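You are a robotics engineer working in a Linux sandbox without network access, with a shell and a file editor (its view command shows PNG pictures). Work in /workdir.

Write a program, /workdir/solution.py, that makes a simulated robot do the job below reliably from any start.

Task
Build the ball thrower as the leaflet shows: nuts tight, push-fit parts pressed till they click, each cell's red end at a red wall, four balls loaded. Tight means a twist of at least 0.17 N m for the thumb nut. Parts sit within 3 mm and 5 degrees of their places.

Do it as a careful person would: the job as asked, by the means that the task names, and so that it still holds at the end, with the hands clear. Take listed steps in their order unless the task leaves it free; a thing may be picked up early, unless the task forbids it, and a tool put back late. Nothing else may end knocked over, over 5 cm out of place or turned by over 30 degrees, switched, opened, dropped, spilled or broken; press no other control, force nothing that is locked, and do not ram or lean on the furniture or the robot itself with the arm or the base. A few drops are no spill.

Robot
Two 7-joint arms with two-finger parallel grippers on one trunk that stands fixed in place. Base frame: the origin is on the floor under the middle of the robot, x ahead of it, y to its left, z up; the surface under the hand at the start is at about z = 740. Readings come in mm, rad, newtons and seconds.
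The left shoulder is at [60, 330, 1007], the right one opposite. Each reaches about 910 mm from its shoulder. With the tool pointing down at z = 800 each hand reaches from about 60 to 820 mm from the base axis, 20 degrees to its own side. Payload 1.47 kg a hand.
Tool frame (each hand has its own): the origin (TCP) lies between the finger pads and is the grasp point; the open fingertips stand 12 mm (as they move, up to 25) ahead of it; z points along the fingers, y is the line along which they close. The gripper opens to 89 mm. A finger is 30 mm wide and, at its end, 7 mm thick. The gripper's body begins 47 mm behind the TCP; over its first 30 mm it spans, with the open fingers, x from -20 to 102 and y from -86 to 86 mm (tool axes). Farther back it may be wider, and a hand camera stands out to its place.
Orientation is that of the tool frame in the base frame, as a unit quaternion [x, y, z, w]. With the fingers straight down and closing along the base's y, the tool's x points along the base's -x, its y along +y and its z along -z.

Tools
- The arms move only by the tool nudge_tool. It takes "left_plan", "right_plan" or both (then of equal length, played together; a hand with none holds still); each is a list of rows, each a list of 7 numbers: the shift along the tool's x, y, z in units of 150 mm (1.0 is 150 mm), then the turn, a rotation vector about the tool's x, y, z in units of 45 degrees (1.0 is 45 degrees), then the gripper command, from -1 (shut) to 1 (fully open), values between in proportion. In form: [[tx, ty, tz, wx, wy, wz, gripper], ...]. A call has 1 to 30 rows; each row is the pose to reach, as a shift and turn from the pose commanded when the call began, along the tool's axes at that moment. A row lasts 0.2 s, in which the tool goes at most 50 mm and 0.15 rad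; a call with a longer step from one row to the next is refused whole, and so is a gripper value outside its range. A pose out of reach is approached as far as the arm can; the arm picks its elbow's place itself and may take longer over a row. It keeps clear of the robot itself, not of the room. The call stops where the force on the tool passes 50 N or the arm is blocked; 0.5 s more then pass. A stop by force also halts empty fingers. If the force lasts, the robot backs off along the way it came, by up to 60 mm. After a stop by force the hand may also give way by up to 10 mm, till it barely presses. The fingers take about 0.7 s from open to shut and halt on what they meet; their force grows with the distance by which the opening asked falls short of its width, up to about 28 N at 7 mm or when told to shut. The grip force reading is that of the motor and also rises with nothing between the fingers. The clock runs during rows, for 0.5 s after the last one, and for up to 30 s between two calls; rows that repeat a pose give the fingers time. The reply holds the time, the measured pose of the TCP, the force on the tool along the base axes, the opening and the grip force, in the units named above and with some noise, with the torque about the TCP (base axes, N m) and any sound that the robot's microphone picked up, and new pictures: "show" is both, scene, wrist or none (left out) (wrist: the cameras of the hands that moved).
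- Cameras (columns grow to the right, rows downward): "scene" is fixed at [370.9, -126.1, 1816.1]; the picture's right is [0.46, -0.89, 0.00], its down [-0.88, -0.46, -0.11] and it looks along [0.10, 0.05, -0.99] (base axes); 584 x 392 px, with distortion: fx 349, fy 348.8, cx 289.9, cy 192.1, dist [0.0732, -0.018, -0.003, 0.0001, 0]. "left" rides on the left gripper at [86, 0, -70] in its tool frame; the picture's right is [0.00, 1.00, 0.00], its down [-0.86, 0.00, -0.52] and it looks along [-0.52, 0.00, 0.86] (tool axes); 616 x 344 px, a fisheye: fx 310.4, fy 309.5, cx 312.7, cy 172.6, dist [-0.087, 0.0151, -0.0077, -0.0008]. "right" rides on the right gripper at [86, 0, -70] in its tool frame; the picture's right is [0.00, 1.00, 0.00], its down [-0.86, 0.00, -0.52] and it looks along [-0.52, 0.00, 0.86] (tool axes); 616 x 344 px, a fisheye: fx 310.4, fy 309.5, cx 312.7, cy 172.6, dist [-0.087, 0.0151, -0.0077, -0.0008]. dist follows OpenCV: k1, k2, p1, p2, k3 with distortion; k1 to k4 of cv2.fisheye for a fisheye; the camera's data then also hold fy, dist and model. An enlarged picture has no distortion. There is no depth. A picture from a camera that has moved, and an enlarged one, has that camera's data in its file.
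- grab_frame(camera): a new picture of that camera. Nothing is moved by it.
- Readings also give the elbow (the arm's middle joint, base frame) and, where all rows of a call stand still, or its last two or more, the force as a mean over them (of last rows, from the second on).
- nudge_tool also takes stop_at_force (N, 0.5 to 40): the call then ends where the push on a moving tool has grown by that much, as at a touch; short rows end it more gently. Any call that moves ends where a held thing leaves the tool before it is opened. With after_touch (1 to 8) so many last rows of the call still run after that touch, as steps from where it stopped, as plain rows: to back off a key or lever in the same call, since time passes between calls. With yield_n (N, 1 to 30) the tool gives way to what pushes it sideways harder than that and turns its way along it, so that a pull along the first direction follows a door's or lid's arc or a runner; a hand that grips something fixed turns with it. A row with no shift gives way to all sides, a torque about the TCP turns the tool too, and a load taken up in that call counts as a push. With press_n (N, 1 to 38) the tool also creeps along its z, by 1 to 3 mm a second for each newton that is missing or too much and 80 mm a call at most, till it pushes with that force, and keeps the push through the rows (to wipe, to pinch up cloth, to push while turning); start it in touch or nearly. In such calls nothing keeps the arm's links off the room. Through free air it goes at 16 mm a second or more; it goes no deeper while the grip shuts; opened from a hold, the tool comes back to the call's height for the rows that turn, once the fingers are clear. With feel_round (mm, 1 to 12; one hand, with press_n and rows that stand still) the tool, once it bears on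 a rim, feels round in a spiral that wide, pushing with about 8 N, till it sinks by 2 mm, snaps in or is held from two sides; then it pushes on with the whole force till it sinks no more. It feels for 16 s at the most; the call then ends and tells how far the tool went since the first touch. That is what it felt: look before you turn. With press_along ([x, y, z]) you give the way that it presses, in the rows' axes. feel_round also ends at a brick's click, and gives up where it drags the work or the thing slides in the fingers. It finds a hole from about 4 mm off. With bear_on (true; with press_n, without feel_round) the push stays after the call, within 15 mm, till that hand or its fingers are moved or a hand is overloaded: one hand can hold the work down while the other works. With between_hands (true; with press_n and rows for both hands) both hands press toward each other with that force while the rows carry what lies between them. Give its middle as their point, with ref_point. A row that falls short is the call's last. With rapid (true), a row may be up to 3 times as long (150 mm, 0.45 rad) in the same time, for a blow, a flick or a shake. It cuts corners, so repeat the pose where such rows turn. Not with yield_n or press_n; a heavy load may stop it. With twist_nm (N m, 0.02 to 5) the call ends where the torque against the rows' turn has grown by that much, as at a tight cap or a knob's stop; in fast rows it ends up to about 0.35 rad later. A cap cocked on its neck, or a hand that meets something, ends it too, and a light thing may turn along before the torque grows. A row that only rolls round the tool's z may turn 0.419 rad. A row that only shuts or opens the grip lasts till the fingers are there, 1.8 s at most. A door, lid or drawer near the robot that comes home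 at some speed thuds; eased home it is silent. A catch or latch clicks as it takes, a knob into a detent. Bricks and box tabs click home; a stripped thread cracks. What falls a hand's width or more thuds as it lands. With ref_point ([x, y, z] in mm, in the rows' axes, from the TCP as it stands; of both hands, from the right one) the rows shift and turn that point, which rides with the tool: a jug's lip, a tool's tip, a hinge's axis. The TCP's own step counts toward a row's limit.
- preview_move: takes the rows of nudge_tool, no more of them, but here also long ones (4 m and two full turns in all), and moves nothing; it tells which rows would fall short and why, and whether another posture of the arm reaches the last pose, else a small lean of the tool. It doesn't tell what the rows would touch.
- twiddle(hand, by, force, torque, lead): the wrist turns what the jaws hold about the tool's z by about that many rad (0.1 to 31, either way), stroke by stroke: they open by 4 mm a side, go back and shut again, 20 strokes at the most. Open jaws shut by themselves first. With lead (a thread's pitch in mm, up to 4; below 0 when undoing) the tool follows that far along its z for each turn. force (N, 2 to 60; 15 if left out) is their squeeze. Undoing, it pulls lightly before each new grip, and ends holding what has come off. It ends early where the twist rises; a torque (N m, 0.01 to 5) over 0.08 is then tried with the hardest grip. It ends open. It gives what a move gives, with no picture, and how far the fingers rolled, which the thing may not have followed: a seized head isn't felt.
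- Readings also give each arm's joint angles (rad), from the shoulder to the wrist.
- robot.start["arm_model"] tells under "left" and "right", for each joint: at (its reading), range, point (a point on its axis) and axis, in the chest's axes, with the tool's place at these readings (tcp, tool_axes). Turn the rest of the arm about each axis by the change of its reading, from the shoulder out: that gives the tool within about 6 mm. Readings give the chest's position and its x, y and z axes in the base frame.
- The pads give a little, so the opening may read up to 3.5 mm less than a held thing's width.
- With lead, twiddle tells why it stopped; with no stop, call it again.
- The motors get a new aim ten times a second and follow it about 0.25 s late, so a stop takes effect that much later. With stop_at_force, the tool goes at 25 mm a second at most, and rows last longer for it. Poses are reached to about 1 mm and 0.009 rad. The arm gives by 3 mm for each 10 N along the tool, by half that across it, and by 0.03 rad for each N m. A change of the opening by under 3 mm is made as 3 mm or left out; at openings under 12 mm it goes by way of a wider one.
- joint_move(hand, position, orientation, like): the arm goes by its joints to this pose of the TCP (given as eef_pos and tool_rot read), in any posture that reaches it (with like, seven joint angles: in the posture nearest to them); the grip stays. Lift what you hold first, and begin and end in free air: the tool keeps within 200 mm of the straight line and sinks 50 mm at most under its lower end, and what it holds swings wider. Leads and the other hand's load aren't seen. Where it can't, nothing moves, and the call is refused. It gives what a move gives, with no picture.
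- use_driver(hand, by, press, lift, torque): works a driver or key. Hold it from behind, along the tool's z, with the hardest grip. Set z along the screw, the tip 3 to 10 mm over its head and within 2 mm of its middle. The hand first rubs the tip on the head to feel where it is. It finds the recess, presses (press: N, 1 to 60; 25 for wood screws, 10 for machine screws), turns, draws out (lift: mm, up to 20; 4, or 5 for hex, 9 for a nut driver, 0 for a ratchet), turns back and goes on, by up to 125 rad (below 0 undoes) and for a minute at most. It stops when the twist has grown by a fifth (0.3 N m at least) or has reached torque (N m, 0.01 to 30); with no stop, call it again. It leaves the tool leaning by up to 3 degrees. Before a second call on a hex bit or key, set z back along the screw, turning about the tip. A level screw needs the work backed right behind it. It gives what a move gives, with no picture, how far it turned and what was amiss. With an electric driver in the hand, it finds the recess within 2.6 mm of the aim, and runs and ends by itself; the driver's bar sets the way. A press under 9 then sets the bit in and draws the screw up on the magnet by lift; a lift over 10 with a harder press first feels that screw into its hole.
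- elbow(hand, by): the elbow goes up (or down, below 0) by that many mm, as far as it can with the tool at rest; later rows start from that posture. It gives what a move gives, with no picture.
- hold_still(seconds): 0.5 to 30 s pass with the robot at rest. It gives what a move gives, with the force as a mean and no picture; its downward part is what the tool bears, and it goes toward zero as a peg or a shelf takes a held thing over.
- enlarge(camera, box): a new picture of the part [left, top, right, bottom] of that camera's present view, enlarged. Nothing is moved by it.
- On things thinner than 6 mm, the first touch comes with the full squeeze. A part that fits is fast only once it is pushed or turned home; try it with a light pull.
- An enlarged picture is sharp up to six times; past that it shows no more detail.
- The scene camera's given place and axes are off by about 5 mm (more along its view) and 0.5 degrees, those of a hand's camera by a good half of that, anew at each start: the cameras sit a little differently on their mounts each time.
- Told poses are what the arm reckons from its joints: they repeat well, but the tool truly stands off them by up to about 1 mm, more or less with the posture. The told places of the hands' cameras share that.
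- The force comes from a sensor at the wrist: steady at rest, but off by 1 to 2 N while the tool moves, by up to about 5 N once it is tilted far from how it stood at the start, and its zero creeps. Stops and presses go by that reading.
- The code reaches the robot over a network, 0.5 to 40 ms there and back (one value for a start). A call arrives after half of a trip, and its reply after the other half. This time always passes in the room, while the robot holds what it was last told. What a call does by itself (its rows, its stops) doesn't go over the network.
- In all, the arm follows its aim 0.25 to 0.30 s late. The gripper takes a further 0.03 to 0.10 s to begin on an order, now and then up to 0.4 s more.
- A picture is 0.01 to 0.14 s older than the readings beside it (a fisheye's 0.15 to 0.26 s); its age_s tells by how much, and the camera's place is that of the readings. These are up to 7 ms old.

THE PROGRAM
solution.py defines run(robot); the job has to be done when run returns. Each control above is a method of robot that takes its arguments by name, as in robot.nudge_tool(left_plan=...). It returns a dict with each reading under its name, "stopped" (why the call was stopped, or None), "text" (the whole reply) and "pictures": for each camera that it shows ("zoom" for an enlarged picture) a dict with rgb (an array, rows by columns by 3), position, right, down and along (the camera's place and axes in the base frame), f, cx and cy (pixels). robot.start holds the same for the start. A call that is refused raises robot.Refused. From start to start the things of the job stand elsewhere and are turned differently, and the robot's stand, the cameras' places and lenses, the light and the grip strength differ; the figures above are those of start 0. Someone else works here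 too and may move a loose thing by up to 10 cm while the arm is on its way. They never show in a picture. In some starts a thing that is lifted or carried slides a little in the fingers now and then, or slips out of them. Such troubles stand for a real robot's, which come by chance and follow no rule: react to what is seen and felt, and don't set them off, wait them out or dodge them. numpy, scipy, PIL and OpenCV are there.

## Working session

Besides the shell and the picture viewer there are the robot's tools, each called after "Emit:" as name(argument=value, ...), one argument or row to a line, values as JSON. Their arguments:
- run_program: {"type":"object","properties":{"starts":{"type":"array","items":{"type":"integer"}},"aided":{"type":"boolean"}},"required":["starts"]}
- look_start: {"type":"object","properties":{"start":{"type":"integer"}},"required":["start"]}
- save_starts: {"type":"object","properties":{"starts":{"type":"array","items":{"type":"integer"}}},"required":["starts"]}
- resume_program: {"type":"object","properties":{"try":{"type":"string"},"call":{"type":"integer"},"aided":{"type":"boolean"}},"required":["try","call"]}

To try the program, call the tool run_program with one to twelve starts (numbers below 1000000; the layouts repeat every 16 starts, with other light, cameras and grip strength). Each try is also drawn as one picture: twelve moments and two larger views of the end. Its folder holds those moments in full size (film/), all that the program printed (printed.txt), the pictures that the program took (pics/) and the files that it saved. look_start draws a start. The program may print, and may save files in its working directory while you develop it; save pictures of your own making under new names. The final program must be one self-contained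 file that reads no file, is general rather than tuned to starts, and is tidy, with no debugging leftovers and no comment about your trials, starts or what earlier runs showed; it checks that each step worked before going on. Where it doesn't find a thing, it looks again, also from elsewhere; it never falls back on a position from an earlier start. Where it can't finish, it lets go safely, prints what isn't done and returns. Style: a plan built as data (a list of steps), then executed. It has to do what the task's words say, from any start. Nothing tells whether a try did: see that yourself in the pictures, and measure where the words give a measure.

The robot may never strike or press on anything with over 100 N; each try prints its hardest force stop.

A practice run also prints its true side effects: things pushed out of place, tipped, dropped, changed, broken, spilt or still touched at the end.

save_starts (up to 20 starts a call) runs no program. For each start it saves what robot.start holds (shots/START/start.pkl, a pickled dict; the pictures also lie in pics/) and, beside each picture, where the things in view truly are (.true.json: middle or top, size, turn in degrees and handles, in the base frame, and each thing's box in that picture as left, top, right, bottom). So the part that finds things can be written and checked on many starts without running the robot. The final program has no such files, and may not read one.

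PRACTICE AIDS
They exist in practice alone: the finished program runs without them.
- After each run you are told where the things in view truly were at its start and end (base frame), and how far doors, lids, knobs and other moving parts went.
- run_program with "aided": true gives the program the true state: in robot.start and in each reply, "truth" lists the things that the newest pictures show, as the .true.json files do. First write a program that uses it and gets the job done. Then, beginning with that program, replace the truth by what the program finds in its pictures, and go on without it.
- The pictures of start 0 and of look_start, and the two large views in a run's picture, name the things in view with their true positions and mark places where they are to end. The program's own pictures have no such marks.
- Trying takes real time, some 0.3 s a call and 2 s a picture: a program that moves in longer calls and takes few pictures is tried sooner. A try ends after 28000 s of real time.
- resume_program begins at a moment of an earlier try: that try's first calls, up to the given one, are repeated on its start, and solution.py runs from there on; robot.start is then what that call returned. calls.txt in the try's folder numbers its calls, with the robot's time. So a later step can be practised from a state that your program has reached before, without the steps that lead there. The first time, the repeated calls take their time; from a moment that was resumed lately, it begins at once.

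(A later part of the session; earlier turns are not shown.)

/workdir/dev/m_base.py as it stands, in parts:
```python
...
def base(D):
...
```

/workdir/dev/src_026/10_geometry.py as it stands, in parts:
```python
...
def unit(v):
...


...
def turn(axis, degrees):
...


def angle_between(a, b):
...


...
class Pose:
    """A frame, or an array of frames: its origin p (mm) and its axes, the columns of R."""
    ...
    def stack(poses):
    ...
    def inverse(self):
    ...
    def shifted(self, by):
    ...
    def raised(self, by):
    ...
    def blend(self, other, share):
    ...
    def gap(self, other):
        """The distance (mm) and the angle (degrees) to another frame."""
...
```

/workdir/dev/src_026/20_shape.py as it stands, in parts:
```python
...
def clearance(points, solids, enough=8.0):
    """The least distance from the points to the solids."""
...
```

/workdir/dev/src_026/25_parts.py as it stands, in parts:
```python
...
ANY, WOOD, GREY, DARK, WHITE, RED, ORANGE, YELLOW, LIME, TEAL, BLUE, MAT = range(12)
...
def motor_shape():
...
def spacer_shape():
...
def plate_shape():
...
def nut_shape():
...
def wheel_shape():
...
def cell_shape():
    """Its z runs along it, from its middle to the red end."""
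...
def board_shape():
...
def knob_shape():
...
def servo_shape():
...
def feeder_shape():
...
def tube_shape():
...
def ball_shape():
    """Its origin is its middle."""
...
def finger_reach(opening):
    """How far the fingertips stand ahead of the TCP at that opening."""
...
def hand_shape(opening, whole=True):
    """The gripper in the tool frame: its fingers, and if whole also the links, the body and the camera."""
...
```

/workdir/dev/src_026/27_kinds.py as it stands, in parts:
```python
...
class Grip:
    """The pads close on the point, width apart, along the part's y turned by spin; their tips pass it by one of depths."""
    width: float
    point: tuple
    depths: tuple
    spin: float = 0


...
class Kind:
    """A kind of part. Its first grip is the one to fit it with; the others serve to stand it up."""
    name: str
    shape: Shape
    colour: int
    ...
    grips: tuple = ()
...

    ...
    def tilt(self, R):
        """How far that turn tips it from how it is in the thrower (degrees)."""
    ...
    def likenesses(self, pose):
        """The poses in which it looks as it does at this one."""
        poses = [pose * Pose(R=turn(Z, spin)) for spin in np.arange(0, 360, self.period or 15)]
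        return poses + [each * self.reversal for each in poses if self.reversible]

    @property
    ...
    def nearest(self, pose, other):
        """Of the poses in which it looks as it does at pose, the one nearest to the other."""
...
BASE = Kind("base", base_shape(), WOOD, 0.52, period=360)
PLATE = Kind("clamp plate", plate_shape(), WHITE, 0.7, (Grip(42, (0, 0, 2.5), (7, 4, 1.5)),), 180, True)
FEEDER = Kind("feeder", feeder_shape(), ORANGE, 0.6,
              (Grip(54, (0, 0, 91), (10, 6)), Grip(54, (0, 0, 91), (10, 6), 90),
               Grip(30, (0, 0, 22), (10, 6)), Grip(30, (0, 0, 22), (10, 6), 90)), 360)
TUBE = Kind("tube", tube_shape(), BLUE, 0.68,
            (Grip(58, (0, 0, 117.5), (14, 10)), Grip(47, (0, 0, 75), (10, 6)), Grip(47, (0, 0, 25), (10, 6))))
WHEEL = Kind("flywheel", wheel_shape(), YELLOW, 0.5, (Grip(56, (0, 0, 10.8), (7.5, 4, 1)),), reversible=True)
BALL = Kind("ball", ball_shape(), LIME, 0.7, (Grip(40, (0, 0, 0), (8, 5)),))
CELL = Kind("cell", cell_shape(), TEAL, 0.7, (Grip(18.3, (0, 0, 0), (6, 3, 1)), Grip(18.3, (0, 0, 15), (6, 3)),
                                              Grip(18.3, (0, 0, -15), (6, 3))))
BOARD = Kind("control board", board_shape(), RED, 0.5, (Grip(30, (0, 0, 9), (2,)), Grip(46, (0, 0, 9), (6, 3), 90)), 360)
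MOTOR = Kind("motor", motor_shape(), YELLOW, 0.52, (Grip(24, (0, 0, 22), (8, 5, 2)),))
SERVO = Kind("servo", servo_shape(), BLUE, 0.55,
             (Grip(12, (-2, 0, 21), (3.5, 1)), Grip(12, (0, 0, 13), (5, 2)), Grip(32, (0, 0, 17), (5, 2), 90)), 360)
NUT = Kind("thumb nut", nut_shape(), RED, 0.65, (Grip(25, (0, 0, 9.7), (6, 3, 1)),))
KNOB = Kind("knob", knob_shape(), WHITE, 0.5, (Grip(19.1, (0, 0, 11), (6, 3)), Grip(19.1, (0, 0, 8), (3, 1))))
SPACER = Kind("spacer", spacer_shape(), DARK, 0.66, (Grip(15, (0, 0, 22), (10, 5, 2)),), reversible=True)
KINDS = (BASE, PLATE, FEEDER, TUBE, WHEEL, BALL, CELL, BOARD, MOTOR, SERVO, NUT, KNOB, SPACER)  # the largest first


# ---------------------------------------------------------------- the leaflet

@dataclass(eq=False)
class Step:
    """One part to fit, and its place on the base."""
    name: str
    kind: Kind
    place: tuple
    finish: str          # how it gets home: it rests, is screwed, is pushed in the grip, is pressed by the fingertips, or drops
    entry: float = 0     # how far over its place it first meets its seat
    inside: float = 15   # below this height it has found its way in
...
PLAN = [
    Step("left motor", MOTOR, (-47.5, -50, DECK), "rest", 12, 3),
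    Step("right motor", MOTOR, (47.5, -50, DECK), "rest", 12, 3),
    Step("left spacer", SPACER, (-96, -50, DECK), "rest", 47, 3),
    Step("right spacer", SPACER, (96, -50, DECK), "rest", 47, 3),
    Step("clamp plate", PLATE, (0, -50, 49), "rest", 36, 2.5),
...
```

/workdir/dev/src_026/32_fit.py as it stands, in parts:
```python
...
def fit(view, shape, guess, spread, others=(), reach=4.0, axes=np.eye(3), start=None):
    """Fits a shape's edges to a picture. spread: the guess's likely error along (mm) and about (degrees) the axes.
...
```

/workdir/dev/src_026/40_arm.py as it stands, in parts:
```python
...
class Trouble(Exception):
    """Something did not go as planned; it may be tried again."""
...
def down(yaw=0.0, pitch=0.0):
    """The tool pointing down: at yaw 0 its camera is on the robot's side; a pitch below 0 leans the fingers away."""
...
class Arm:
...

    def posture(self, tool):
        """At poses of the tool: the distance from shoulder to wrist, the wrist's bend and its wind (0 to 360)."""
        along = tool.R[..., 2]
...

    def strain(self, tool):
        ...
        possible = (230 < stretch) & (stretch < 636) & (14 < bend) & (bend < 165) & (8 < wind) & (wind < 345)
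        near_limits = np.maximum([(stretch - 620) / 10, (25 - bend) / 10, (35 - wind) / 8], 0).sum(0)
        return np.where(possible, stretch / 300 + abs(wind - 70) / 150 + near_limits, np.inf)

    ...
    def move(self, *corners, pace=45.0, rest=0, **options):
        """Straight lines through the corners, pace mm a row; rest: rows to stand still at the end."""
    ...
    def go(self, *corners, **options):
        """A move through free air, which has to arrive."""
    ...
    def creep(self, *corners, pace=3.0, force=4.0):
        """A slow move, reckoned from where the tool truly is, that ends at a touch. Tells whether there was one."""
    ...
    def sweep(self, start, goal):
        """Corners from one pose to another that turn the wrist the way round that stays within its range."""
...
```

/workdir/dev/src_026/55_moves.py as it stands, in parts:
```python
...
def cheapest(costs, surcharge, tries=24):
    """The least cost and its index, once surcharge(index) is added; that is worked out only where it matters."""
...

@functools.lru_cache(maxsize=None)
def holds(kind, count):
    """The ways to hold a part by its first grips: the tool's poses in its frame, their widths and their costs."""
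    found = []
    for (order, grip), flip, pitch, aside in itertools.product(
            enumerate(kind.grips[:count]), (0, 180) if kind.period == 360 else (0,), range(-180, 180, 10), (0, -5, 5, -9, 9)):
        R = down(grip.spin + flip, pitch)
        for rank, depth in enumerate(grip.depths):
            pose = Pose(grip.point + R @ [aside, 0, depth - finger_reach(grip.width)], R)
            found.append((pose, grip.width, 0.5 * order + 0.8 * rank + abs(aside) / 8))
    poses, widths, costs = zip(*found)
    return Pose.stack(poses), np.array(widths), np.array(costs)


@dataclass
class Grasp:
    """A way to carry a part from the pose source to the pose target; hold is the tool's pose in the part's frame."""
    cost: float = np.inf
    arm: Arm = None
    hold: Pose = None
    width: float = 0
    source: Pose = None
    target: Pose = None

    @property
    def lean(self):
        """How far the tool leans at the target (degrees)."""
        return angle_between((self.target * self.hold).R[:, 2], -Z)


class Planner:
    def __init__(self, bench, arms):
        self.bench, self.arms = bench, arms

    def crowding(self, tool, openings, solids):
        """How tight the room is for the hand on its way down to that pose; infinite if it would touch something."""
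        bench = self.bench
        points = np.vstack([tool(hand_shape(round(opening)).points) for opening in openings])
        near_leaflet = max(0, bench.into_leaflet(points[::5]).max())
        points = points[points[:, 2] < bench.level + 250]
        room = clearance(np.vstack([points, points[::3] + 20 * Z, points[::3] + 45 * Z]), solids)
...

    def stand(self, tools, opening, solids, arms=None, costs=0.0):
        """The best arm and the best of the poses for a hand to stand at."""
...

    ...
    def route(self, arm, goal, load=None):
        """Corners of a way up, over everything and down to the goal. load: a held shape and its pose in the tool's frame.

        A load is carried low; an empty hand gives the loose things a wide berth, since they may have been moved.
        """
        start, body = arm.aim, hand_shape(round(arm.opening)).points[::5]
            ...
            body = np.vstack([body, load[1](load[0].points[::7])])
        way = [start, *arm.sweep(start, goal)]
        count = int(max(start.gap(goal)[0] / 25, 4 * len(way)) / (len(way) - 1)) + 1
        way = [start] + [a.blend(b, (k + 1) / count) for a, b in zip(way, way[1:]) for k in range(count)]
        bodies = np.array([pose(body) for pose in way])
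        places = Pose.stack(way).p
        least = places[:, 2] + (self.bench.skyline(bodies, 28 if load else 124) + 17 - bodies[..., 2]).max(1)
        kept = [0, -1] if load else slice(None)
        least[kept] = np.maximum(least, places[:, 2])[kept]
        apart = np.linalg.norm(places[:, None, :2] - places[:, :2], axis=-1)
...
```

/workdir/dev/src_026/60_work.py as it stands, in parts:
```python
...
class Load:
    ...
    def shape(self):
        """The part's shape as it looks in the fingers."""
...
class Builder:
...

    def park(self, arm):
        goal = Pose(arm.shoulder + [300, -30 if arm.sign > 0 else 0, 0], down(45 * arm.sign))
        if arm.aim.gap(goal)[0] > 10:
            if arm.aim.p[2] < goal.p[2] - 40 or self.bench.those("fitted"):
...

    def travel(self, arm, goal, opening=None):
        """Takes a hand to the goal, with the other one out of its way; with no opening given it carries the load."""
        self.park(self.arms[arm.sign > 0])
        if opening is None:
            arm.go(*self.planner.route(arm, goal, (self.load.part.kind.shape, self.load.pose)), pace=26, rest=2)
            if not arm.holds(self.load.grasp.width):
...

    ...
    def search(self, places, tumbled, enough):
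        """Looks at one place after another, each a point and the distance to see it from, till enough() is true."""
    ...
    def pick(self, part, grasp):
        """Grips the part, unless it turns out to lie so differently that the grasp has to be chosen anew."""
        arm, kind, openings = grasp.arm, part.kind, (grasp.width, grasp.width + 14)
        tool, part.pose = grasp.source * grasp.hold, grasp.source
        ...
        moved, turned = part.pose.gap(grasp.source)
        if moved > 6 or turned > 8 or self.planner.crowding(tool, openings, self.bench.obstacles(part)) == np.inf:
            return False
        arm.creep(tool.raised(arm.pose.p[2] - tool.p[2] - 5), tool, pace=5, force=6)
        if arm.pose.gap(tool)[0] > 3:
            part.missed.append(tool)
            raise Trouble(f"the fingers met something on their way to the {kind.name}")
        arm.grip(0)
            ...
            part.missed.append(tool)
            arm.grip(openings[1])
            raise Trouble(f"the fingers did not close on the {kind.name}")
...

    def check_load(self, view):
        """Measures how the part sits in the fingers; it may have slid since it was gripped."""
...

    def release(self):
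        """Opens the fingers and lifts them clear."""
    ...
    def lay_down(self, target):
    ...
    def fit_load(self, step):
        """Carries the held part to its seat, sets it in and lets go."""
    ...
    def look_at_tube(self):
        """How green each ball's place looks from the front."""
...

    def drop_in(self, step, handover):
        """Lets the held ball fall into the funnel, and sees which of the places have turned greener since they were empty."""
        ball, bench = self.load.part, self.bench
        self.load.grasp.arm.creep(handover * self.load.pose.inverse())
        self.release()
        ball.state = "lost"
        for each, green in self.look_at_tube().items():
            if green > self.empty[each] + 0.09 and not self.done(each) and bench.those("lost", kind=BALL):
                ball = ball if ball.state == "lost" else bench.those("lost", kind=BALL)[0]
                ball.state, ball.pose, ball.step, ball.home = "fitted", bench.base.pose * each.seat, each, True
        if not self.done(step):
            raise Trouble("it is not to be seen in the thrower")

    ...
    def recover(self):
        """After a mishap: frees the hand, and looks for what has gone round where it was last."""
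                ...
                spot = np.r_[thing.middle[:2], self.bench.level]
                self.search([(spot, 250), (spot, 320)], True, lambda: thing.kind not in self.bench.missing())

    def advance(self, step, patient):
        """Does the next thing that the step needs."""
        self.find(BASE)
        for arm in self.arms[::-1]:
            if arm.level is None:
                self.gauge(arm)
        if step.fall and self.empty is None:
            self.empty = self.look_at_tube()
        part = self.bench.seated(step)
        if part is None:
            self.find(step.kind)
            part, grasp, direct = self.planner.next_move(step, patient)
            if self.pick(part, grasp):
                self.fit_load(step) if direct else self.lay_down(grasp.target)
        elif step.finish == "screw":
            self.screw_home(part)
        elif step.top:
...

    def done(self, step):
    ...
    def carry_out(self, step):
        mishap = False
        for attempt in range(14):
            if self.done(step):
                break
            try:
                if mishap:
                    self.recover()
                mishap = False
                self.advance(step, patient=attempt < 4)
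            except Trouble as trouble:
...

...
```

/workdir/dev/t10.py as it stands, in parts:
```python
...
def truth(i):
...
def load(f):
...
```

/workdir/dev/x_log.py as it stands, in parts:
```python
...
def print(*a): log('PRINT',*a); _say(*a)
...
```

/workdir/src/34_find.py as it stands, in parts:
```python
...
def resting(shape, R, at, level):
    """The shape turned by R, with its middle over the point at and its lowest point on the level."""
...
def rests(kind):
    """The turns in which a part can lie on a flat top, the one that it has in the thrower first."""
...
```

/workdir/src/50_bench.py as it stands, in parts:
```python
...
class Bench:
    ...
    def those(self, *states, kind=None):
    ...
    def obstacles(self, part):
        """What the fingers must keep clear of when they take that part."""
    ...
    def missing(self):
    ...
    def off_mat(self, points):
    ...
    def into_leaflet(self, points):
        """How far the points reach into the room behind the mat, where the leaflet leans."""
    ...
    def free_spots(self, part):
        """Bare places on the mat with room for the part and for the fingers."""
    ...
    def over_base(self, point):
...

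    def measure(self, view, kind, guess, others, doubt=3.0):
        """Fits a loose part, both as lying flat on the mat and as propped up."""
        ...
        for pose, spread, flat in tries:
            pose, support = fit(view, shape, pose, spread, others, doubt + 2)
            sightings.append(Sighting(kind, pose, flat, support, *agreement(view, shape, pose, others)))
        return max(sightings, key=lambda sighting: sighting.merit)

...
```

```bash
cd /workdir; python3 - <<'E'
p='src/27_kinds.py'; s=open(p).read()
s=s.replace('''    """The pads close on the point, width apart, along the part's y turned by spin; their tips pass it by one of depths."""
    width: float
    point: tuple
    depths: tuple
    spin: float = 0
''','''    """The pads close on the point along one of the part's axes, width apart; their tips pass it by one of depths."""
    width: float
    point: tuple
    depths: tuple
    axis: str = "y"
''')
s=s.replace("the others serve to stand it up.","the others serve to shift it or stand it up.")
s=s.replace('''        """The poses in which it looks as it does at this one."""
        poses = [pose * Pose(R=turn(Z, spin)) for spin in np.arange(0, 360, self.period or 15)]
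        return poses + [each * self.reversal for each in poses if self.reversible]
''','''        """The poses in which it looks as it does at this one; of a round part, those in which its y is about level."""
        spins = np.arange(0, 360, self.period or 15)
        if not self.period and abs(pose.R[2, 2]) < 0.99:
            spins = spins + np.degrees(np.arctan2(pose.R[2, 1], pose.R[2, 0]))
        poses = [pose * Pose(R=turn(Z, spin)) for spin in spins]
        poses = [each for each in poses if self.period or abs(each.R[2, 1]) < 0.25]
        return poses + [each * self.reversal for each in poses if self.reversible]
''')
a=s.index('PLATE = Kind'); b=s.index('KINDS = ')
s=s[:a]+'''PLATE = Kind("clamp plate", plate_shape(), WHITE, 0.7,
             (Grip(42, (0, 0, 2.5), (7, 4, 1.2)), Grip(42, (25, 0, 2.5), (4, 1.2)), Grip(42, (60, 0, 2.5), (4, 1.2))), 180, True)
FEEDER = Kind("feeder", feeder_shape(), ORANGE, 0.6,
              (Grip(54, (0, 0, 91), (10, 6)), Grip(54, (0, 0, 91), (10, 6), "x"), Grip(50, (0, 3, 60), (10, 0), "x"),
               Grip(30, (0, 0, 18), (10, 3)), Grip(30, (0, 0, 18), (10, 3), "x")), 360)
TUBE = Kind("tube", tube_shape(), BLUE, 0.68,
            (Grip(58, (0, 0, 117.5), (14, 10, 6)), Grip(47, (0, 0, 75), (10, 6)), Grip(47, (0, 0, 50), (10, 6)),
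             Grip(47, (0, 0, 25), (10, 6))))
WHEEL = Kind("flywheel", wheel_shape(), YELLOW, 0.5,
             (Grip(56, (0, 0, 10.8), (7.5, 4, 1, -3)), Grip(21.6, (0, 0, 10.8), (-6, -14), "z")), reversible=True)
BALL = Kind("ball", ball_shape(), LIME, 0.7, (Grip(40, (0, 0, 0), (8, 5)),))
CELL = Kind("cell", cell_shape(), TEAL, 0.7,
            (Grip(18.3, (0, 0, 0), (6, 3, 1.5)), Grip(18.3, (0, 0, 15), (6, 3)), Grip(18.3, (0, 0, -15), (6, 3)),
             Grip(18.3, (0, 0, 30), (6, 3)), Grip(18.3, (0, 0, -30), (6, 3)), Grip(64.2, (0, 0, 0), (5, 1), "z")))
BOARD = Kind("control board", board_shape(), RED, 0.5, (Grip(30, (0, 0, 9), (2,)), Grip(46, (0, 0, 9), (6, 3), "x"),
                                                        Grip(30, (0, 0, 9), (6, -4))), 360)
MOTOR = Kind("motor", motor_shape(), YELLOW, 0.52,
             (Grip(24, (0, 0, 22), (8, 5, 2)), Grip(24, (0, 0, 10), (5, 2)), Grip(11, (0, 0, 44), (6, 3)),
              Grip(67, (0, 0, 33.5), (6, 3), "z")))
SERVO = Kind("servo", servo_shape(), BLUE, 0.55,
             (Grip(12, (-2, 0, 21), (3.5, 1)), Grip(12, (0, 0, 13), (5, 1, -3)), Grip(32, (0, 0, 17), (5, 1, -3), "x"),
              Grip(23, (0, 0, 6), (2, -2), "x"), Grip(30.7, (-5.5, 0, 15.3), (4, 1), "z")), 360)
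NUT = Kind("thumb nut", nut_shape(), RED, 0.65,
           (Grip(25, (0, 0, 9.7), (6, 3, 1, -1)), Grip(14.75, (0, 0, 7.4), (5, 0), "z")))
KNOB = Kind("knob", knob_shape(), WHITE, 0.5,
            (Grip(19.1, (0, 0, 11), (6, 3, 0)), Grip(19.1, (0, 0, 7), (3, 0, -2)), Grip(17, (0, 0, 8.5), (5, 1), "z")))
SPACER = Kind("spacer", spacer_shape(), DARK, 0.66,
              (Grip(15, (0, 0, 22), (10, 5, 2)), Grip(15, (0, 0, 15.6), (5, 2)), Grip(15, (0, 0, 29), (5, 2)),
               Grip(31.2, (0, 0, 15.6), (5, 1), "z")), reversible=True)
'''+s[b:]
open(p,'w').write(s)

p='src/55_moves.py'; s=open(p).read()
a=s.index('@functools.lru_cache(maxsize=None)\ndef holds'); b=s.index('    def stand(self')
s=s[:a]+'''@functools.lru_cache(maxsize=None)
def holds(kind, count):
    """The ways to hold a part by its first grips: the tool's poses in its frame, their widths and their costs."""
    found, frames = [], {"x": turn(Z, 90), "y": np.eye(3), "z": turn(X, 90)}
    for (order, grip), flip, pitch, aside in itertools.product(
            enumerate(kind.grips[:count]), (0, 180), range(-180, 180, 10), (0, -5, 5, -9, 9)):
        R = frames[grip.axis] @ down(flip, pitch)
        for rank, depth in enumerate(grip.depths if kind.period == 360 or grip.axis == "z" or not flip else ()):
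            pose = Pose(grip.point + R @ [aside, 0, depth - finger_reach(grip.width)], R)
            if clearance(pose(hand_shape(round(grip.width + 3)).points), [(kind.shape, Pose())], 1) > 0.5:
                found.append((pose, grip.width, 0.5 * order + 0.8 * rank + abs(aside) / 8))
    poses, widths, costs = zip(*found)
    return Pose.stack(poses), np.array(widths), np.array(costs)


@dataclass
class Grasp:
    """A way to carry a part from the pose source to the pose target; hold is the tool's pose in the part's frame."""
    cost: float = np.inf
    arm: Arm = None
    hold: Pose = None
    width: float = 0
    opening: float = 0    # of the fingers on their way to it
    source: Pose = None
    target: Pose = None

    @property
    def lean(self):
        """How far the tool leans at the target (degrees)."""
        return angle_between((self.target * self.hold).R[:, 2], -Z)


class Planner:
    def __init__(self, bench, arms):
        self.bench, self.arms = bench, arms

    def crowding(self, tool, openings, solids, held=None):
        """How tight the room is for the hand on its way down to that pose; infinite if it would touch something.

        held: the solid that it grips there, which the open fingers have to pass.
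        """
        bench, hands = self.bench, [tool(hand_shape(round(opening)).points) for opening in openings]
        if held and clearance(np.vstack([hands[-1][::2] + rise * Z for rise in (7, 15, 30, 50)]), [held], 1) < 0.5:
            return np.inf
        points = np.vstack(hands)
        near_leaflet = max(0, bench.into_leaflet(points[::5]).max())
        points = points[points[:, 2] < bench.level + 250]
        room = clearance(np.vstack([points, points[::3] + 20 * Z, points[::3] + 45 * Z]), solids)
        return np.inf if room < 0.6 or near_leaflet > 50 else 3 / room - 3 / 8 + near_leaflet / 8

    def effort(self, arm, tools, widths, rise, floor, slack=0):
        """What it costs the arm to stand at these poses and that far above them, with the fingers widths apart.

        Where the fingertips would reach under the floor, by slack at most, the part has to be let go from higher up.
        """
        height, (nod, roll, dip) = tools.p[..., 2] - floor, np.moveaxis(tools.R[..., 2, :], -1, 0)
        tips = height + dip * (finger_reach(widths) - 0.6) - 15.6 * abs(nod) - (widths / 2 + 6) * abs(roll)
        body = height + np.minimum(111 * nod - 61 * dip - 16 * abs(roll), -55 * nod - 78 * dip - 51 * abs(roll))
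        possible = (dip < -0.48) & (abs(roll) < 0.3) & (tips > 0.6 - slack) & (body > 6 + np.minimum(tips, 0))
        strain = np.full(dip.shape, np.inf)
        strain[possible] = np.maximum(arm.strain(tools[possible]), arm.strain(tools[possible].raised(rise)))
        return strain + np.degrees(np.arccos(np.clip(-dip, -1, 1))) / 15 + 5 * abs(roll) + np.maximum(0, -tips) / 2

    def grasp(self, part, poses, targets, step=None, afterwards=None):
        """The best way to take the part from one of these poses to one of the targets; afterwards: what each costs later on.

        With a step, the target is its seat; else they are places on the mat.
        """
        if not (poses and targets):
            return Grasp()
        kind, level, solids = part.kind, self.bench.level, self.bench.obstacles(part)
        hold, widths, own = holds(kind, 1 if step else None)
        sources = Pose.stack([each for pose in poses for each in kind.likenesses(Pose(pose.p) if kind is BALL else pose)])
        tools = sources[None] * hold[:, None]
        floor = min(level, poses[0](kind.shape.points)[:, 2].min() + 1.5)
        picks = np.array([self.effort(arm, tools, widths[:, None], 45, floor) for arm in self.arms])
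        for missed in part.missed:
            alike = (abs(tools.R[..., 1] @ missed.R[:, 1]) > 0.85) & (tools.R[..., 2] @ missed.R[:, 2] > 0.93)
            picks += 4 * alike * np.maximum(0, 1 - np.linalg.norm(tools.p - missed.p, axis=-1) / 30)
        usable = np.isfinite(picks).any((0, 2))
        hold, widths, own, picks = hold[usable], widths[usable], own[usable], picks[:, usable]
        ends = [kind.likenesses(target) for target in targets]
        later = 0 if afterwards is None else np.repeat(afterwards, [len(each) for each in ends])
        ends, rise = Pose.stack(sum(ends, [])), step.entry + 12 if step else 20
        tools = ends[None] * hold[:, None]
        puts = np.array([self.effort(arm, tools, widths[:, None], rise, level, 6) for arm in self.arms]) + later
        least, chosen = own + picks.min(-1) + puts.min(-1), {}

        @functools.lru_cache(maxsize=None)
        def tightness(poses, k, way, gaps):
            return self.crowding(poses[k] * hold[way], widths[way] + (0, gaps), solids, (kind.shape, poses[k]))

        def surcharge(index):
            for gaps, extra in ((14, 0), (7, 2)):
                pick, source = cheapest(picks[index], lambda k: tightness(sources, k, index[1], gaps))
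                if source is not None:
                    put, end = cheapest(puts[index], lambda k: tightness(ends, k, index[1], 8))
                    chosen[index] = source, end, gaps
                    return own[index[1]] + extra + pick + put - least[index]
            return np.inf

        cost, index = cheapest(least, surcharge, 400)
        if index is None:
            return Grasp()
        (source, end, gaps), width = chosen[index], widths[index[1]]
        return Grasp(cost, self.arms[index[0]], hold[index[1]], width, width + gaps, sources[source], ends[end])

    def ease(self, part, pose, grasp):
        """What it would cost to take the part at that pose in the way of the grasp."""
        tools, solids = Pose.stack(part.kind.likenesses(pose)) * grasp.hold, self.bench.solids(part)
        return cheapest(self.effort(grasp.arm, tools, grasp.width, 45, self.bench.level),
                        lambda k: self.crowding(tools[k], (grasp.width + 14,), solids), 4)[0]

    def relay(self, part, step, seat, direct):
        """A grasp that sets the part down on the mat, in the place and the way up that leave the least to do.

        It works back from the seat: first the way up that the part has there, then those that are a quarter turn from it.
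        """
        kind, spots, goals, costs = part.kind, self.bench.free_spots(part), [], []
        for R in sorted(rests(kind), key=kind.tilt):
            if kind.tilt(R) > kind.tilt(part.pose.R) + (1 if direct.arm else 45):
                break
            yaws = range(0, 360, 30) if kind.period or abs(R[2, 2]) < 0.9 else [0]
            places = [resting(kind.shape, turn(Z, yaw) @ R, spot, self.bench.level) for spot in spots for yaw in yaws]
            onward = self.grasp(part, places, goals, None, costs) if goals else self.grasp(part, places, [seat], step)
            if not goals and direct.arm and not (onward.arm and onward.lean + 15 <= direct.lean):
                break
            if onward.arm:
                eased = [(place, self.ease(part, place, onward) + onward.cost) for place in places]
                places, later = map(list, zip(*[(onward.source, onward.cost + 9)] + [e for e in eased if e[1] < np.inf]))
                grasp = self.grasp(part, [part.pose], places, None, later)
                if grasp.arm:
                    return grasp
                goals, costs = goals + places, costs + later
        return Grasp()

    def next_move(self, step, patient):
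        """The part to take for that step, the grasp, and whether that brings it to its seat.

        If patient, it would rather be set down and taken afresh than be fitted with a leaning hand.
        """
        seat = self.bench.base.pose * step.handover
        parts = sorted(self.bench.those("loose", kind=step.kind), key=lambda part: step.kind.tilt(part.pose.R))
        parts = [part for part in parts if self.bench.over_base(part.middle)] or parts
        part, direct = min(((part, self.grasp(part, [part.pose], [seat], step)) for part in parts),
                           key=lambda option: option[1].cost)
        if not direct.arm or patient and direct.lean > 15 and step.kind is not BALL:
            relay = self.relay(part, step, seat, direct)
            if relay.arm:
                return part, relay, False
        return part, direct, True

    def drag(self, part):
        """An arm, a pose in which its shut fingertips touch the part's top, and a shift toward more room."""
        points, solids = part.pose(part.kind.shape.points), self.bench.solids(part)
        top = points[points[:, 2] > points[:, 2].max() - 1].mean(0)
        shifts = [turn(Z, yaw) @ (25, 0, 0) for yaw in range(0, 360, 20)]
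        room = [clearance(points[::3] + shift + 6 * Z, solids) + clearance(top[None] + shift, solids, 50) / 10
                - max(0, self.bench.off_mat(top + shift) + 30) / 5 for shift in shifts]
        shift = shifts[np.argsort(room)[-1 - len(part.missed) % 5]]
        tools = Pose.stack([Pose(top + finger_reach(0) * Z, down(yaw)) for yaw in range(0, 360, 15)])
        return *self.stand(tools, 0, solids, costs=2 - 2 * abs(tools.R[..., 0] @ unit(shift))), shift

'''+s[b:]
open(p,'w').write(s)
E
cat > dev/t29.py <<'E'
exec(open('/workdir/dev/t21.py').read())
class Fake:
    def __init__(s,st): s.start=st
def world(s):
    st=pickle.load(open(f'/workdir/shots/{s}/start.pkl','rb')); b=Builder(Fake(st)); be=b.bench; tr=truth(s); be.level=748.
    be.mat=tr[0][1]*Pose((0,52,0)); be.mat_size=np.array([820.,320]); be.bare=be.off_mat(be.grid)<0
    for x0,x1,y0,y1 in ((140,200,-35,-15),(140,200,85,105),(300,360,-70,15),(-365,-275,-65,-45)):
        q=tr[0][1].inverse()(be.grid); be.bare&=~((q[...,0]>x0)&(q[...,0]<x1)&(q[...,1]>y0)&(q[...,1]<y1))
    for k,p in tr: t=be.those('lost',kind=k)[0]; t.state='loose'; t.pose=p
    return b
def chain(b,step,most=6):
    out=[]; be=b.bench; T=0
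    for n in range(most):
        t=time.time(); part,g,direct=b.planner.next_move(step,True); T=max(T,time.time()-t)
        if not g.arm: out.append('NONE'); return out,False,T
        lean0=angle_between((g.source*g.hold).R[:,2],-Z); part.pose=g.target
        out.append(f"{g.arm.side[0].upper()}{g.cost:.1f}"+(f'/{lean0:.0f},{g.lean:.0f}' if max(g.lean,lean0)>1 else '')+('' if direct else f'>{step.kind.tilt(g.target.R):.0f}@'+','.join(map(str,be.base.pose.inverse()(g.target.p)[:2].round().astype(int)))))
        if direct: part.state,part.step='fitted',step; part.pose=part.kind.nearest(be.base.pose*step.seat,part.pose); return out,True,T
    return out,False,T
if sys.argv[0].endswith('t29.py'):
  for s in map(int,sys.argv[1:]):
    b=world(s); out=[]; T=0
    for step in PLAN:
        o,ok,t=chain(b,step); T=max(T,t); out.append(step.kind.name.split()[-1][:3]+':'+'+'.join(o))
    print(s,*out,f'max {T:.1f}s',flush=True)
E
export OMP_NUM_THREADS=1; time python3 dev/t29.py 0 7
```

```text
0 mot:L3.5 mot:L3.8 spa:L2.9 spa:R3.3 pla:R4.0 nut:L2.8 nut:L3.3 fly:R3.5 fly:R3.3 cel:R6.4/10,10 cel:R4.5 boa:R4.6 kno:R3.7 ser:R3.4 fee:L4.2 tub:L4.3 bal:L3.8 bal:L3.9 bal:L4.1 bal:L4.1 max 1.8s
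7 mot:L4.0 mot:L4.2 spa:L3.4 spa:L3.7 pla:R4.9 nut:L3.4 nut:L3.7 fly:R4.2 fly:R4.5 cel:R16.4/20,20>0@-202,-28+L6.5/10,10 cel:R13.9/20,20>0@-202,-28+L4.7 boa:R5.4 kno:R4.3 ser:R5.2/10,10 fee:L4.4 tub:L7.2/20,20 bal:L4.4 bal:L4.4 bal:L6.7/10,10 bal:L6.8/10,10 max 6.6s
real	0m20.988s
user	0m20.705s
sys	0m0.276s
```

```bash
cd /workdir; python3 - <<'E'
p='src/40_arm.py'; s=open(p).read()
s=s.replace('''        near_limits = np.maximum([(stretch - 620) / 10, (25 - bend) / 10, (35 - wind) / 8], 0).sum(0)
        return np.where(possible, stretch''','''        off_other = np.linalg.norm((tool.p - 200 * tool.R[..., 2] - self.rest(True).p * (1, -1, 1))[..., :2], axis=-1)
        near_limits = np.maximum([(stretch - 620) / 10, (25 - bend) / 10, (35 - wind) / 8, (300 - off_other) / 20], 0).sum(0)
        return np.where(possible & (off_other > 230), stretch''')
s=s.replace('''    def posture(self, tool):''','''    def rest(self, aside):
        """Where the hand waits; aside: when the other one needs the room on its side."""
        return Pose(self.shoulder + ([190, 70 * self.sign, 0] if aside else [300, -30 * (self.sign > 0), 0]), down(45 * self.sign))

    def posture(self, tool):''')
open(p,'w').write(s)

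p='src/50_bench.py'; s=open(p).read()
s=s.replace('''            pose, support = fit(view, shape, pose, spread, others, doubt + 2)
            sightings''','''            pose, support = fit(view, shape, pose, spread, others, doubt + 2)
            support *= 1 if flat or kind is BASE or self.borne(kind, pose, others) else 0.6
            sightings''')
s=s.replace('''    def measure(self, view, kind''','''    def borne(self, kind, pose, solids):
        """Whether something would bear a part at that pose: the table, the mat, a low stand on it, or one of the solids."""
        points = pose(kind.shape.points[::5])
        height = points[:, 2].min() - self.level
        return height > (-5 if self.off_mat(points).max() < 0 else -13) and (height < 16 or clearance(points, solids) < 6)

    def measure(self, view, kind''')
open(p,'w').write(s)

p='src/55_moves.py'; s=open(p).read()
s=s.replace('''        A load is carried low; an empty hand gives the loose things a wide berth, since they may have been moved.
        """''','''        A load is carried low, and if the arm can it is turned last; an empty hand gives the loose things a wide berth,
        since they may have been moved.
        """''')
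s=s.replace('''        way = [start, *arm.sweep(start, goal)]
        count = int(max(start.gap(goal)[0] / 25, 4 * len(way)) / (len(way) - 1)) + 1
        way = [start] + [a.blend(b, (k + 1) / count) for a, b in zip(way, way[1:]) for k in range(count)]
''','''        way = [start, *arm.sweep(start, goal)]
        if load and start.gap(goal)[1] > 25:
            straight = Pose(np.linspace(start.p, goal.p, 12) + 60 * Z, [start.R] * 12)
            if arm.strain(straight).max() < 6 and abs(np.diff(arm.posture(straight)[2])).max() < 30:
                way = [start, Pose(goal.p, start.R), *(Pose(goal.p, corner.R) for corner in way[1:])]
        counts = [int(max(np.divide(a.gap(b), (25, 15)))) + 1 for a, b in zip(way, way[1:])]
        way = [start] + [a.blend(b, (k + 1) / count) for a, b, count in zip(way, way[1:], counts) for k in range(count)]
''')
open(p,'w').write(s)

p='src/60_work.py'; s=open(p).read()
s=s.replace('''    def park(self, arm):
        goal = Pose(arm.shoulder + [300, -30 if arm.sign > 0 else 0, 0], down(45 * arm.sign))
        if arm.aim.gap(goal)[0] > 10:''','''    def park(self, arm, aside=False):
        goal = arm.rest(aside)
        if min(arm.aim.gap(pose)[0] for pose in (goal, arm.rest(True))) > 10:''')
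s=s.replace('''        self.park(self.arms[arm.sign > 0])
        if opening is None:
            arm.go(*self.planner.route(arm, goal, (self.load.part.kind.shape, self.load.pose)), pace=26, rest=2)''','''        other = self.arms[arm.sign > 0]
        self.park(other, np.linalg.norm((goal.p - 200 * goal.R[:, 2] - other.rest(False).p)[:2]) < 330)
        if opening is None:
            arm.go(*self.planner.route(arm, goal, (self.load.part.kind.shape, self.load.pose)), pace=18, rest=2)''')
s=s.replace("(grasp.width, grasp.width + 14)","(grasp.width, grasp.opening)")
s=s.replace('''        if moved > 6 or turned > 8 or self.planner.crowding(tool, openings, self.bench.obstacles(part)) == np.inf:
            return False
        arm.creep(tool.raised(arm.pose.p[2] - tool.p[2] - 5), tool, pace=5, force=6)
        if arm.pose.gap(tool)[0] > 3:
            part.missed.append(tool)
            raise''','''        if moved > 6 or turned > 8 or self.planner.crowding(tool, openings, self.bench.obstacles(part)) == np.inf:
            return False
        arm.creep(tool.raised(arm.pose.p[2] - tool.p[2] - 5), tool, pace=5, force=6)
        if arm.pose.gap(tool)[0] > 3:
            raise''')
s=s.replace('''            part.missed.append(tool)
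            arm.grip(openings[1])''','''            arm.grip(openings[1])''')
s=s.replace('''    def check_load(self, view):''','''    def drag(self, part):
        """Draws a part that cannot be gripped where it lies a little way aside, with the fingertips on its top."""
        arm, tool, shift = self.planner.drag(part)
        part.missed.append(tool.raised(100))
        self.travel(arm, tool.raised(20), 0)
        if arm.creep(tool.raised(5), tool.raised(-5), pace=2, force=3):
            arm.creep(arm.pose.shifted(shift), force=6)
        arm.move(arm.aim.raised(35), pace=15, rest=2)
        part.state = "lost"
        raise Trouble(f"the {part.kind.name} could not be gripped where it lay")

    def check_load(self, view):''')
s=s.replace('''    def drop_in(self, step, handover):
        """Lets the held ball fall into the funnel, and sees which of the places have turned greener since they were empty."""
        ball, bench = self.load.part, self.bench
        self.load.grasp.arm.creep(handover * self.load.pose.inverse())
        self.release()
        ball.state = "lost"
        for each, green in self.look_at_tube().items():
            if green > self.empty[each] + 0.09 and not self.done(each) and bench.those("lost", kind=BALL):
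                ball = ball if ball.state == "lost" else bench.those("lost", kind=BALL)[0]
                ball.state, ball.pose, ball.step, ball.home = "fitted", bench.base.pose * each.seat, each, True
        if not self.done(step):''','''    def count_balls(self):
        """Takes a lost ball as loaded for each of the places that has turned greener since it was empty."""
        for step, green in self.look_at_tube().items():
            lost = self.bench.those("lost", kind=BALL)
            if lost and green > self.empty[step] + 0.09 and not self.done(step):
                ball = lost[0]
                ball.state, ball.pose, ball.step, ball.home = "fitted", self.bench.base.pose * step.seat, step, True

    def drop_in(self, step, handover):
        """Lets the held ball fall into the funnel."""
        ball = self.load.part
        self.load.grasp.arm.creep(handover * self.load.pose.inverse())
        self.release()
        ball.state = "lost"
        self.count_balls()
        if not self.done(step):''')
s=s.replace('''                self.search([(spot, 250), (spot, 320)], True, lambda: thing.kind not in self.bench.missing())
''','''                self.search([(spot, 250), (spot, 320)], True, lambda: thing.kind not in self.bench.missing())
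        if self.empty and BALL in self.bench.missing():
            self.count_balls()

    def bring(self, step, patient):
        """Brings a part for the step to its seat, or else a stage nearer to it."""
        part, grasp, direct = self.planner.next_move(step, patient)
        if not grasp.arm or len(part.missed) % 5 == 4:
            self.drag(part)
        try:
            if self.pick(part, grasp):
                self.fit_load(step) if direct else self.lay_down(grasp.target)
                part.missed.clear()
        except Trouble:
            if part.state != "lost" and (self.load is None or grasp.arm.holds(grasp.width)):
                part.missed.append(grasp.source * grasp.hold)
            raise
''')
s=s.replace('''            part, grasp, direct = self.planner.next_move(step, patient)
            if self.pick(part, grasp):
                self.fit_load(step) if direct else self.lay_down(grasp.target)
        elif''','''            self.bring(step, patient)
        elif''')
s=s.replace('''        for attempt in range(14):
            if self.done(step):
                break
            try:
                if mishap:
                    self.recover()
                mishap = False
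                self.advance(step, patient=attempt < 4)''','''        for attempt in range(24):
            try:
                if mishap:
                    self.recover()
                if self.done(step):
                    break
                mishap = False
                self.advance(step, patient=attempt % 8 < 6)''')
open(p,'w').write(s)
E
export OMP_NUM_THREADS=1; (python3 dev/t29.py 0 1 2 3 4 5 6 7 > /tmp/r1.txt 2>&1 & python3 dev/t29.py 8 9 10 11 12 13 14 15 > /tmp/r2.txt 2>&1; wait); cat /tmp/r1.txt /tmp/r2.txt | sed -E 's/ [a-z]{3}:[LR][0-9.]+( |$)/ /g; s/ [a-z]{3}:[LR][0-9.]+( |$)/ /g;s/ [a-z]{3}:[LR][0-9.]+( |$)/ /g;s/ [a-z]{3}:[LR][0-9.]+( |$)/ /g'
```

```text
0 cel:R6.4/10,10 max 2.1s
1 fly:R5.2/10,10 cel:R15.7/10,10>0@-199,-35+L6.4/10,10 cel:R12.9/10,10>0@-199,-35+L4.6 ser:R5.2/10,10 tub:R17.1/40,40>0@314,115+R5.1 max 7.5s
2 cel:R6.7/10,10 max 2.0s
3 cel:R6.7/10,10 tub:L5.4/10,10 max 2.0s
4 nut:R5.8/10,10 fly:R5.3/10,10 fly:R5.4/10,10 cel:R6.8/10,10 fee:L5.9/10,10 tub:R16.1/30,30>0@311,115+R5.3/10,10 bal:L7.5/10,10 bal:L7.6/10,10 bal:L7.8/10,10 bal:L8.0/10,10 max 1.7s
5 fly:R5.4/10,10 cel:L6.8/10,10 cel:L7.0/10,10 max 0.8s
6 cel:R6.3/10,10 tub:R5.2/10,10 max 1.9s
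7 cel:R16.4/20,20>0@-202,-28+L6.5/10,10 cel:R13.9/20,20>0@-202,-28+L4.7 ser:R5.2/10,10 tub:L7.2/20,20 bal:L6.7/10,10 bal:L6.8/10,10 max 6.2s
8 fly:R5.9/10,10 fly:R5.6/10,10 cel:L8.3/10,10 cel:L15.4/30,30>0@-203,-28+L4.8 tub:L6.6/20,20 bal:L6.4/10,10 bal:L6.5/10,10 max 1.9s
9 fly:R5.5/10,10 fly:R5.3/10,10 cel:R14.2/10,10>0@-203,-27+L6.3/10,10 cel:R7.8/10,10 tub:L6.2/10,10 max 7.8s
10 cel:R15.1/10,10>0@-202,-25+L6.3/10,10 cel:R7.6/10,10 tub:L6.3/10,10 max 8.1s
11 cel:R6.4/10,10 tub:L5.4/10,10 max 1.8s
12 nut:L5.9/10,10 cel:R6.8/10,10 fee:L5.9/10,10 tub:R13.9/30,30>0@310,113+R4.0 bal:L7.5/10,10 bal:L7.6/10,10 bal:L8.0/10,10 bal:L8.2/10,10 max 1.8s
13 fly:R5.8/10,10 fly:R6.0/10,10 cel:R19.0/30,30>0@-202,-28+L6.7/10,10 cel:R16.1/30,30>0@-202,-28+L4.9 ser:L7.5/20,20 fee:L7.2/10,10 tub:R23.6/60,60>0@302,115+R6.7/10,10 bal:L6.6/10,10 bal:L6.6/10,10 bal:L8.5/20,20 bal:L8.6/20,20 max 4.3s
14 cel:L7.0/10,10 cel:L13.1/20,20>0@-204,-27+L4.4 tub:L5.2/10,10 max 1.2s
15 cel:R6.7/10,10 tub:L5.2/10,10 max 1.8s
```

```bash
cd /workdir; ls; ls src dev; wc -l src/*.py; cat build.sh
```

```text
build.sh
dev
pics
runs
shots
solution.py
src
start0
dev:
D_ball.pk
D_base.pk
D_base2.pk
D_board.pk
D_cell.pk
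D_feeder.pk
D_knob.pk
D_motor.pk
D_nut.pk
D_plate.pk
D_servo.pk
D_spacer.pk
D_tube.pk
D_wheel.pk
colours.py
core.py
dl.sh
he_l.pk
leaf.py
lg.sh
lib0.py
loc.py
m_base.py
m_base2.py
m_base3.py
m_fing.py
m_parts.py
measure.py
mkresume.py
old_edges.py
ortho.py
reach.py
sh.py
src_021
src_025
src_026
src_old
t1.py
t10.py
t11.py
t12.py
t13.py
t14.py
t15.py
t16.py
t17.py
t18.py
t19.py
t2.py
t20.py
t21.py
t22.py
t23.py
t24.py
t25.py
t26.py
t27.py
t28.py
t29.py
t3.py
t4.py
t5.py
t6.py
t7.py
t8.py
tri.py
viz.py
x1.py
x2.py
x3.py
x4.py
x5.py
x6.py
x_blob.py
x_common.py
x_drop.py
x_log.py
x_run.py

src:
00_head.py
10_geometry.py
20_shape.py
25_parts.py
27_kinds.py
30_view.py
32_fit.py
34_find.py
40_arm.py
50_bench.py
55_moves.py
60_work.py
    10 src/00_head.py
    72 src/10_geometry.py
   208 src/20_shape.py
   136 src/25_parts.py
   140 src/27_kinds.py
   107 src/30_view.py
    77 src/32_fit.py
   177 src/34_find.py
   222 src/40_arm.py
   296 src/50_bench.py
   234 src/55_moves.py
   476 src/60_work.py
  2155 total
#!/bin/bash
cd /workdir; cat src/[0-9]*.py "$@" | python3 -c "import sys; print(sys.stdin.read().rstrip())" > solution.py; python3 -c "import ast;ast.parse(open('solution.py').read())"; wc -l solution.py
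```

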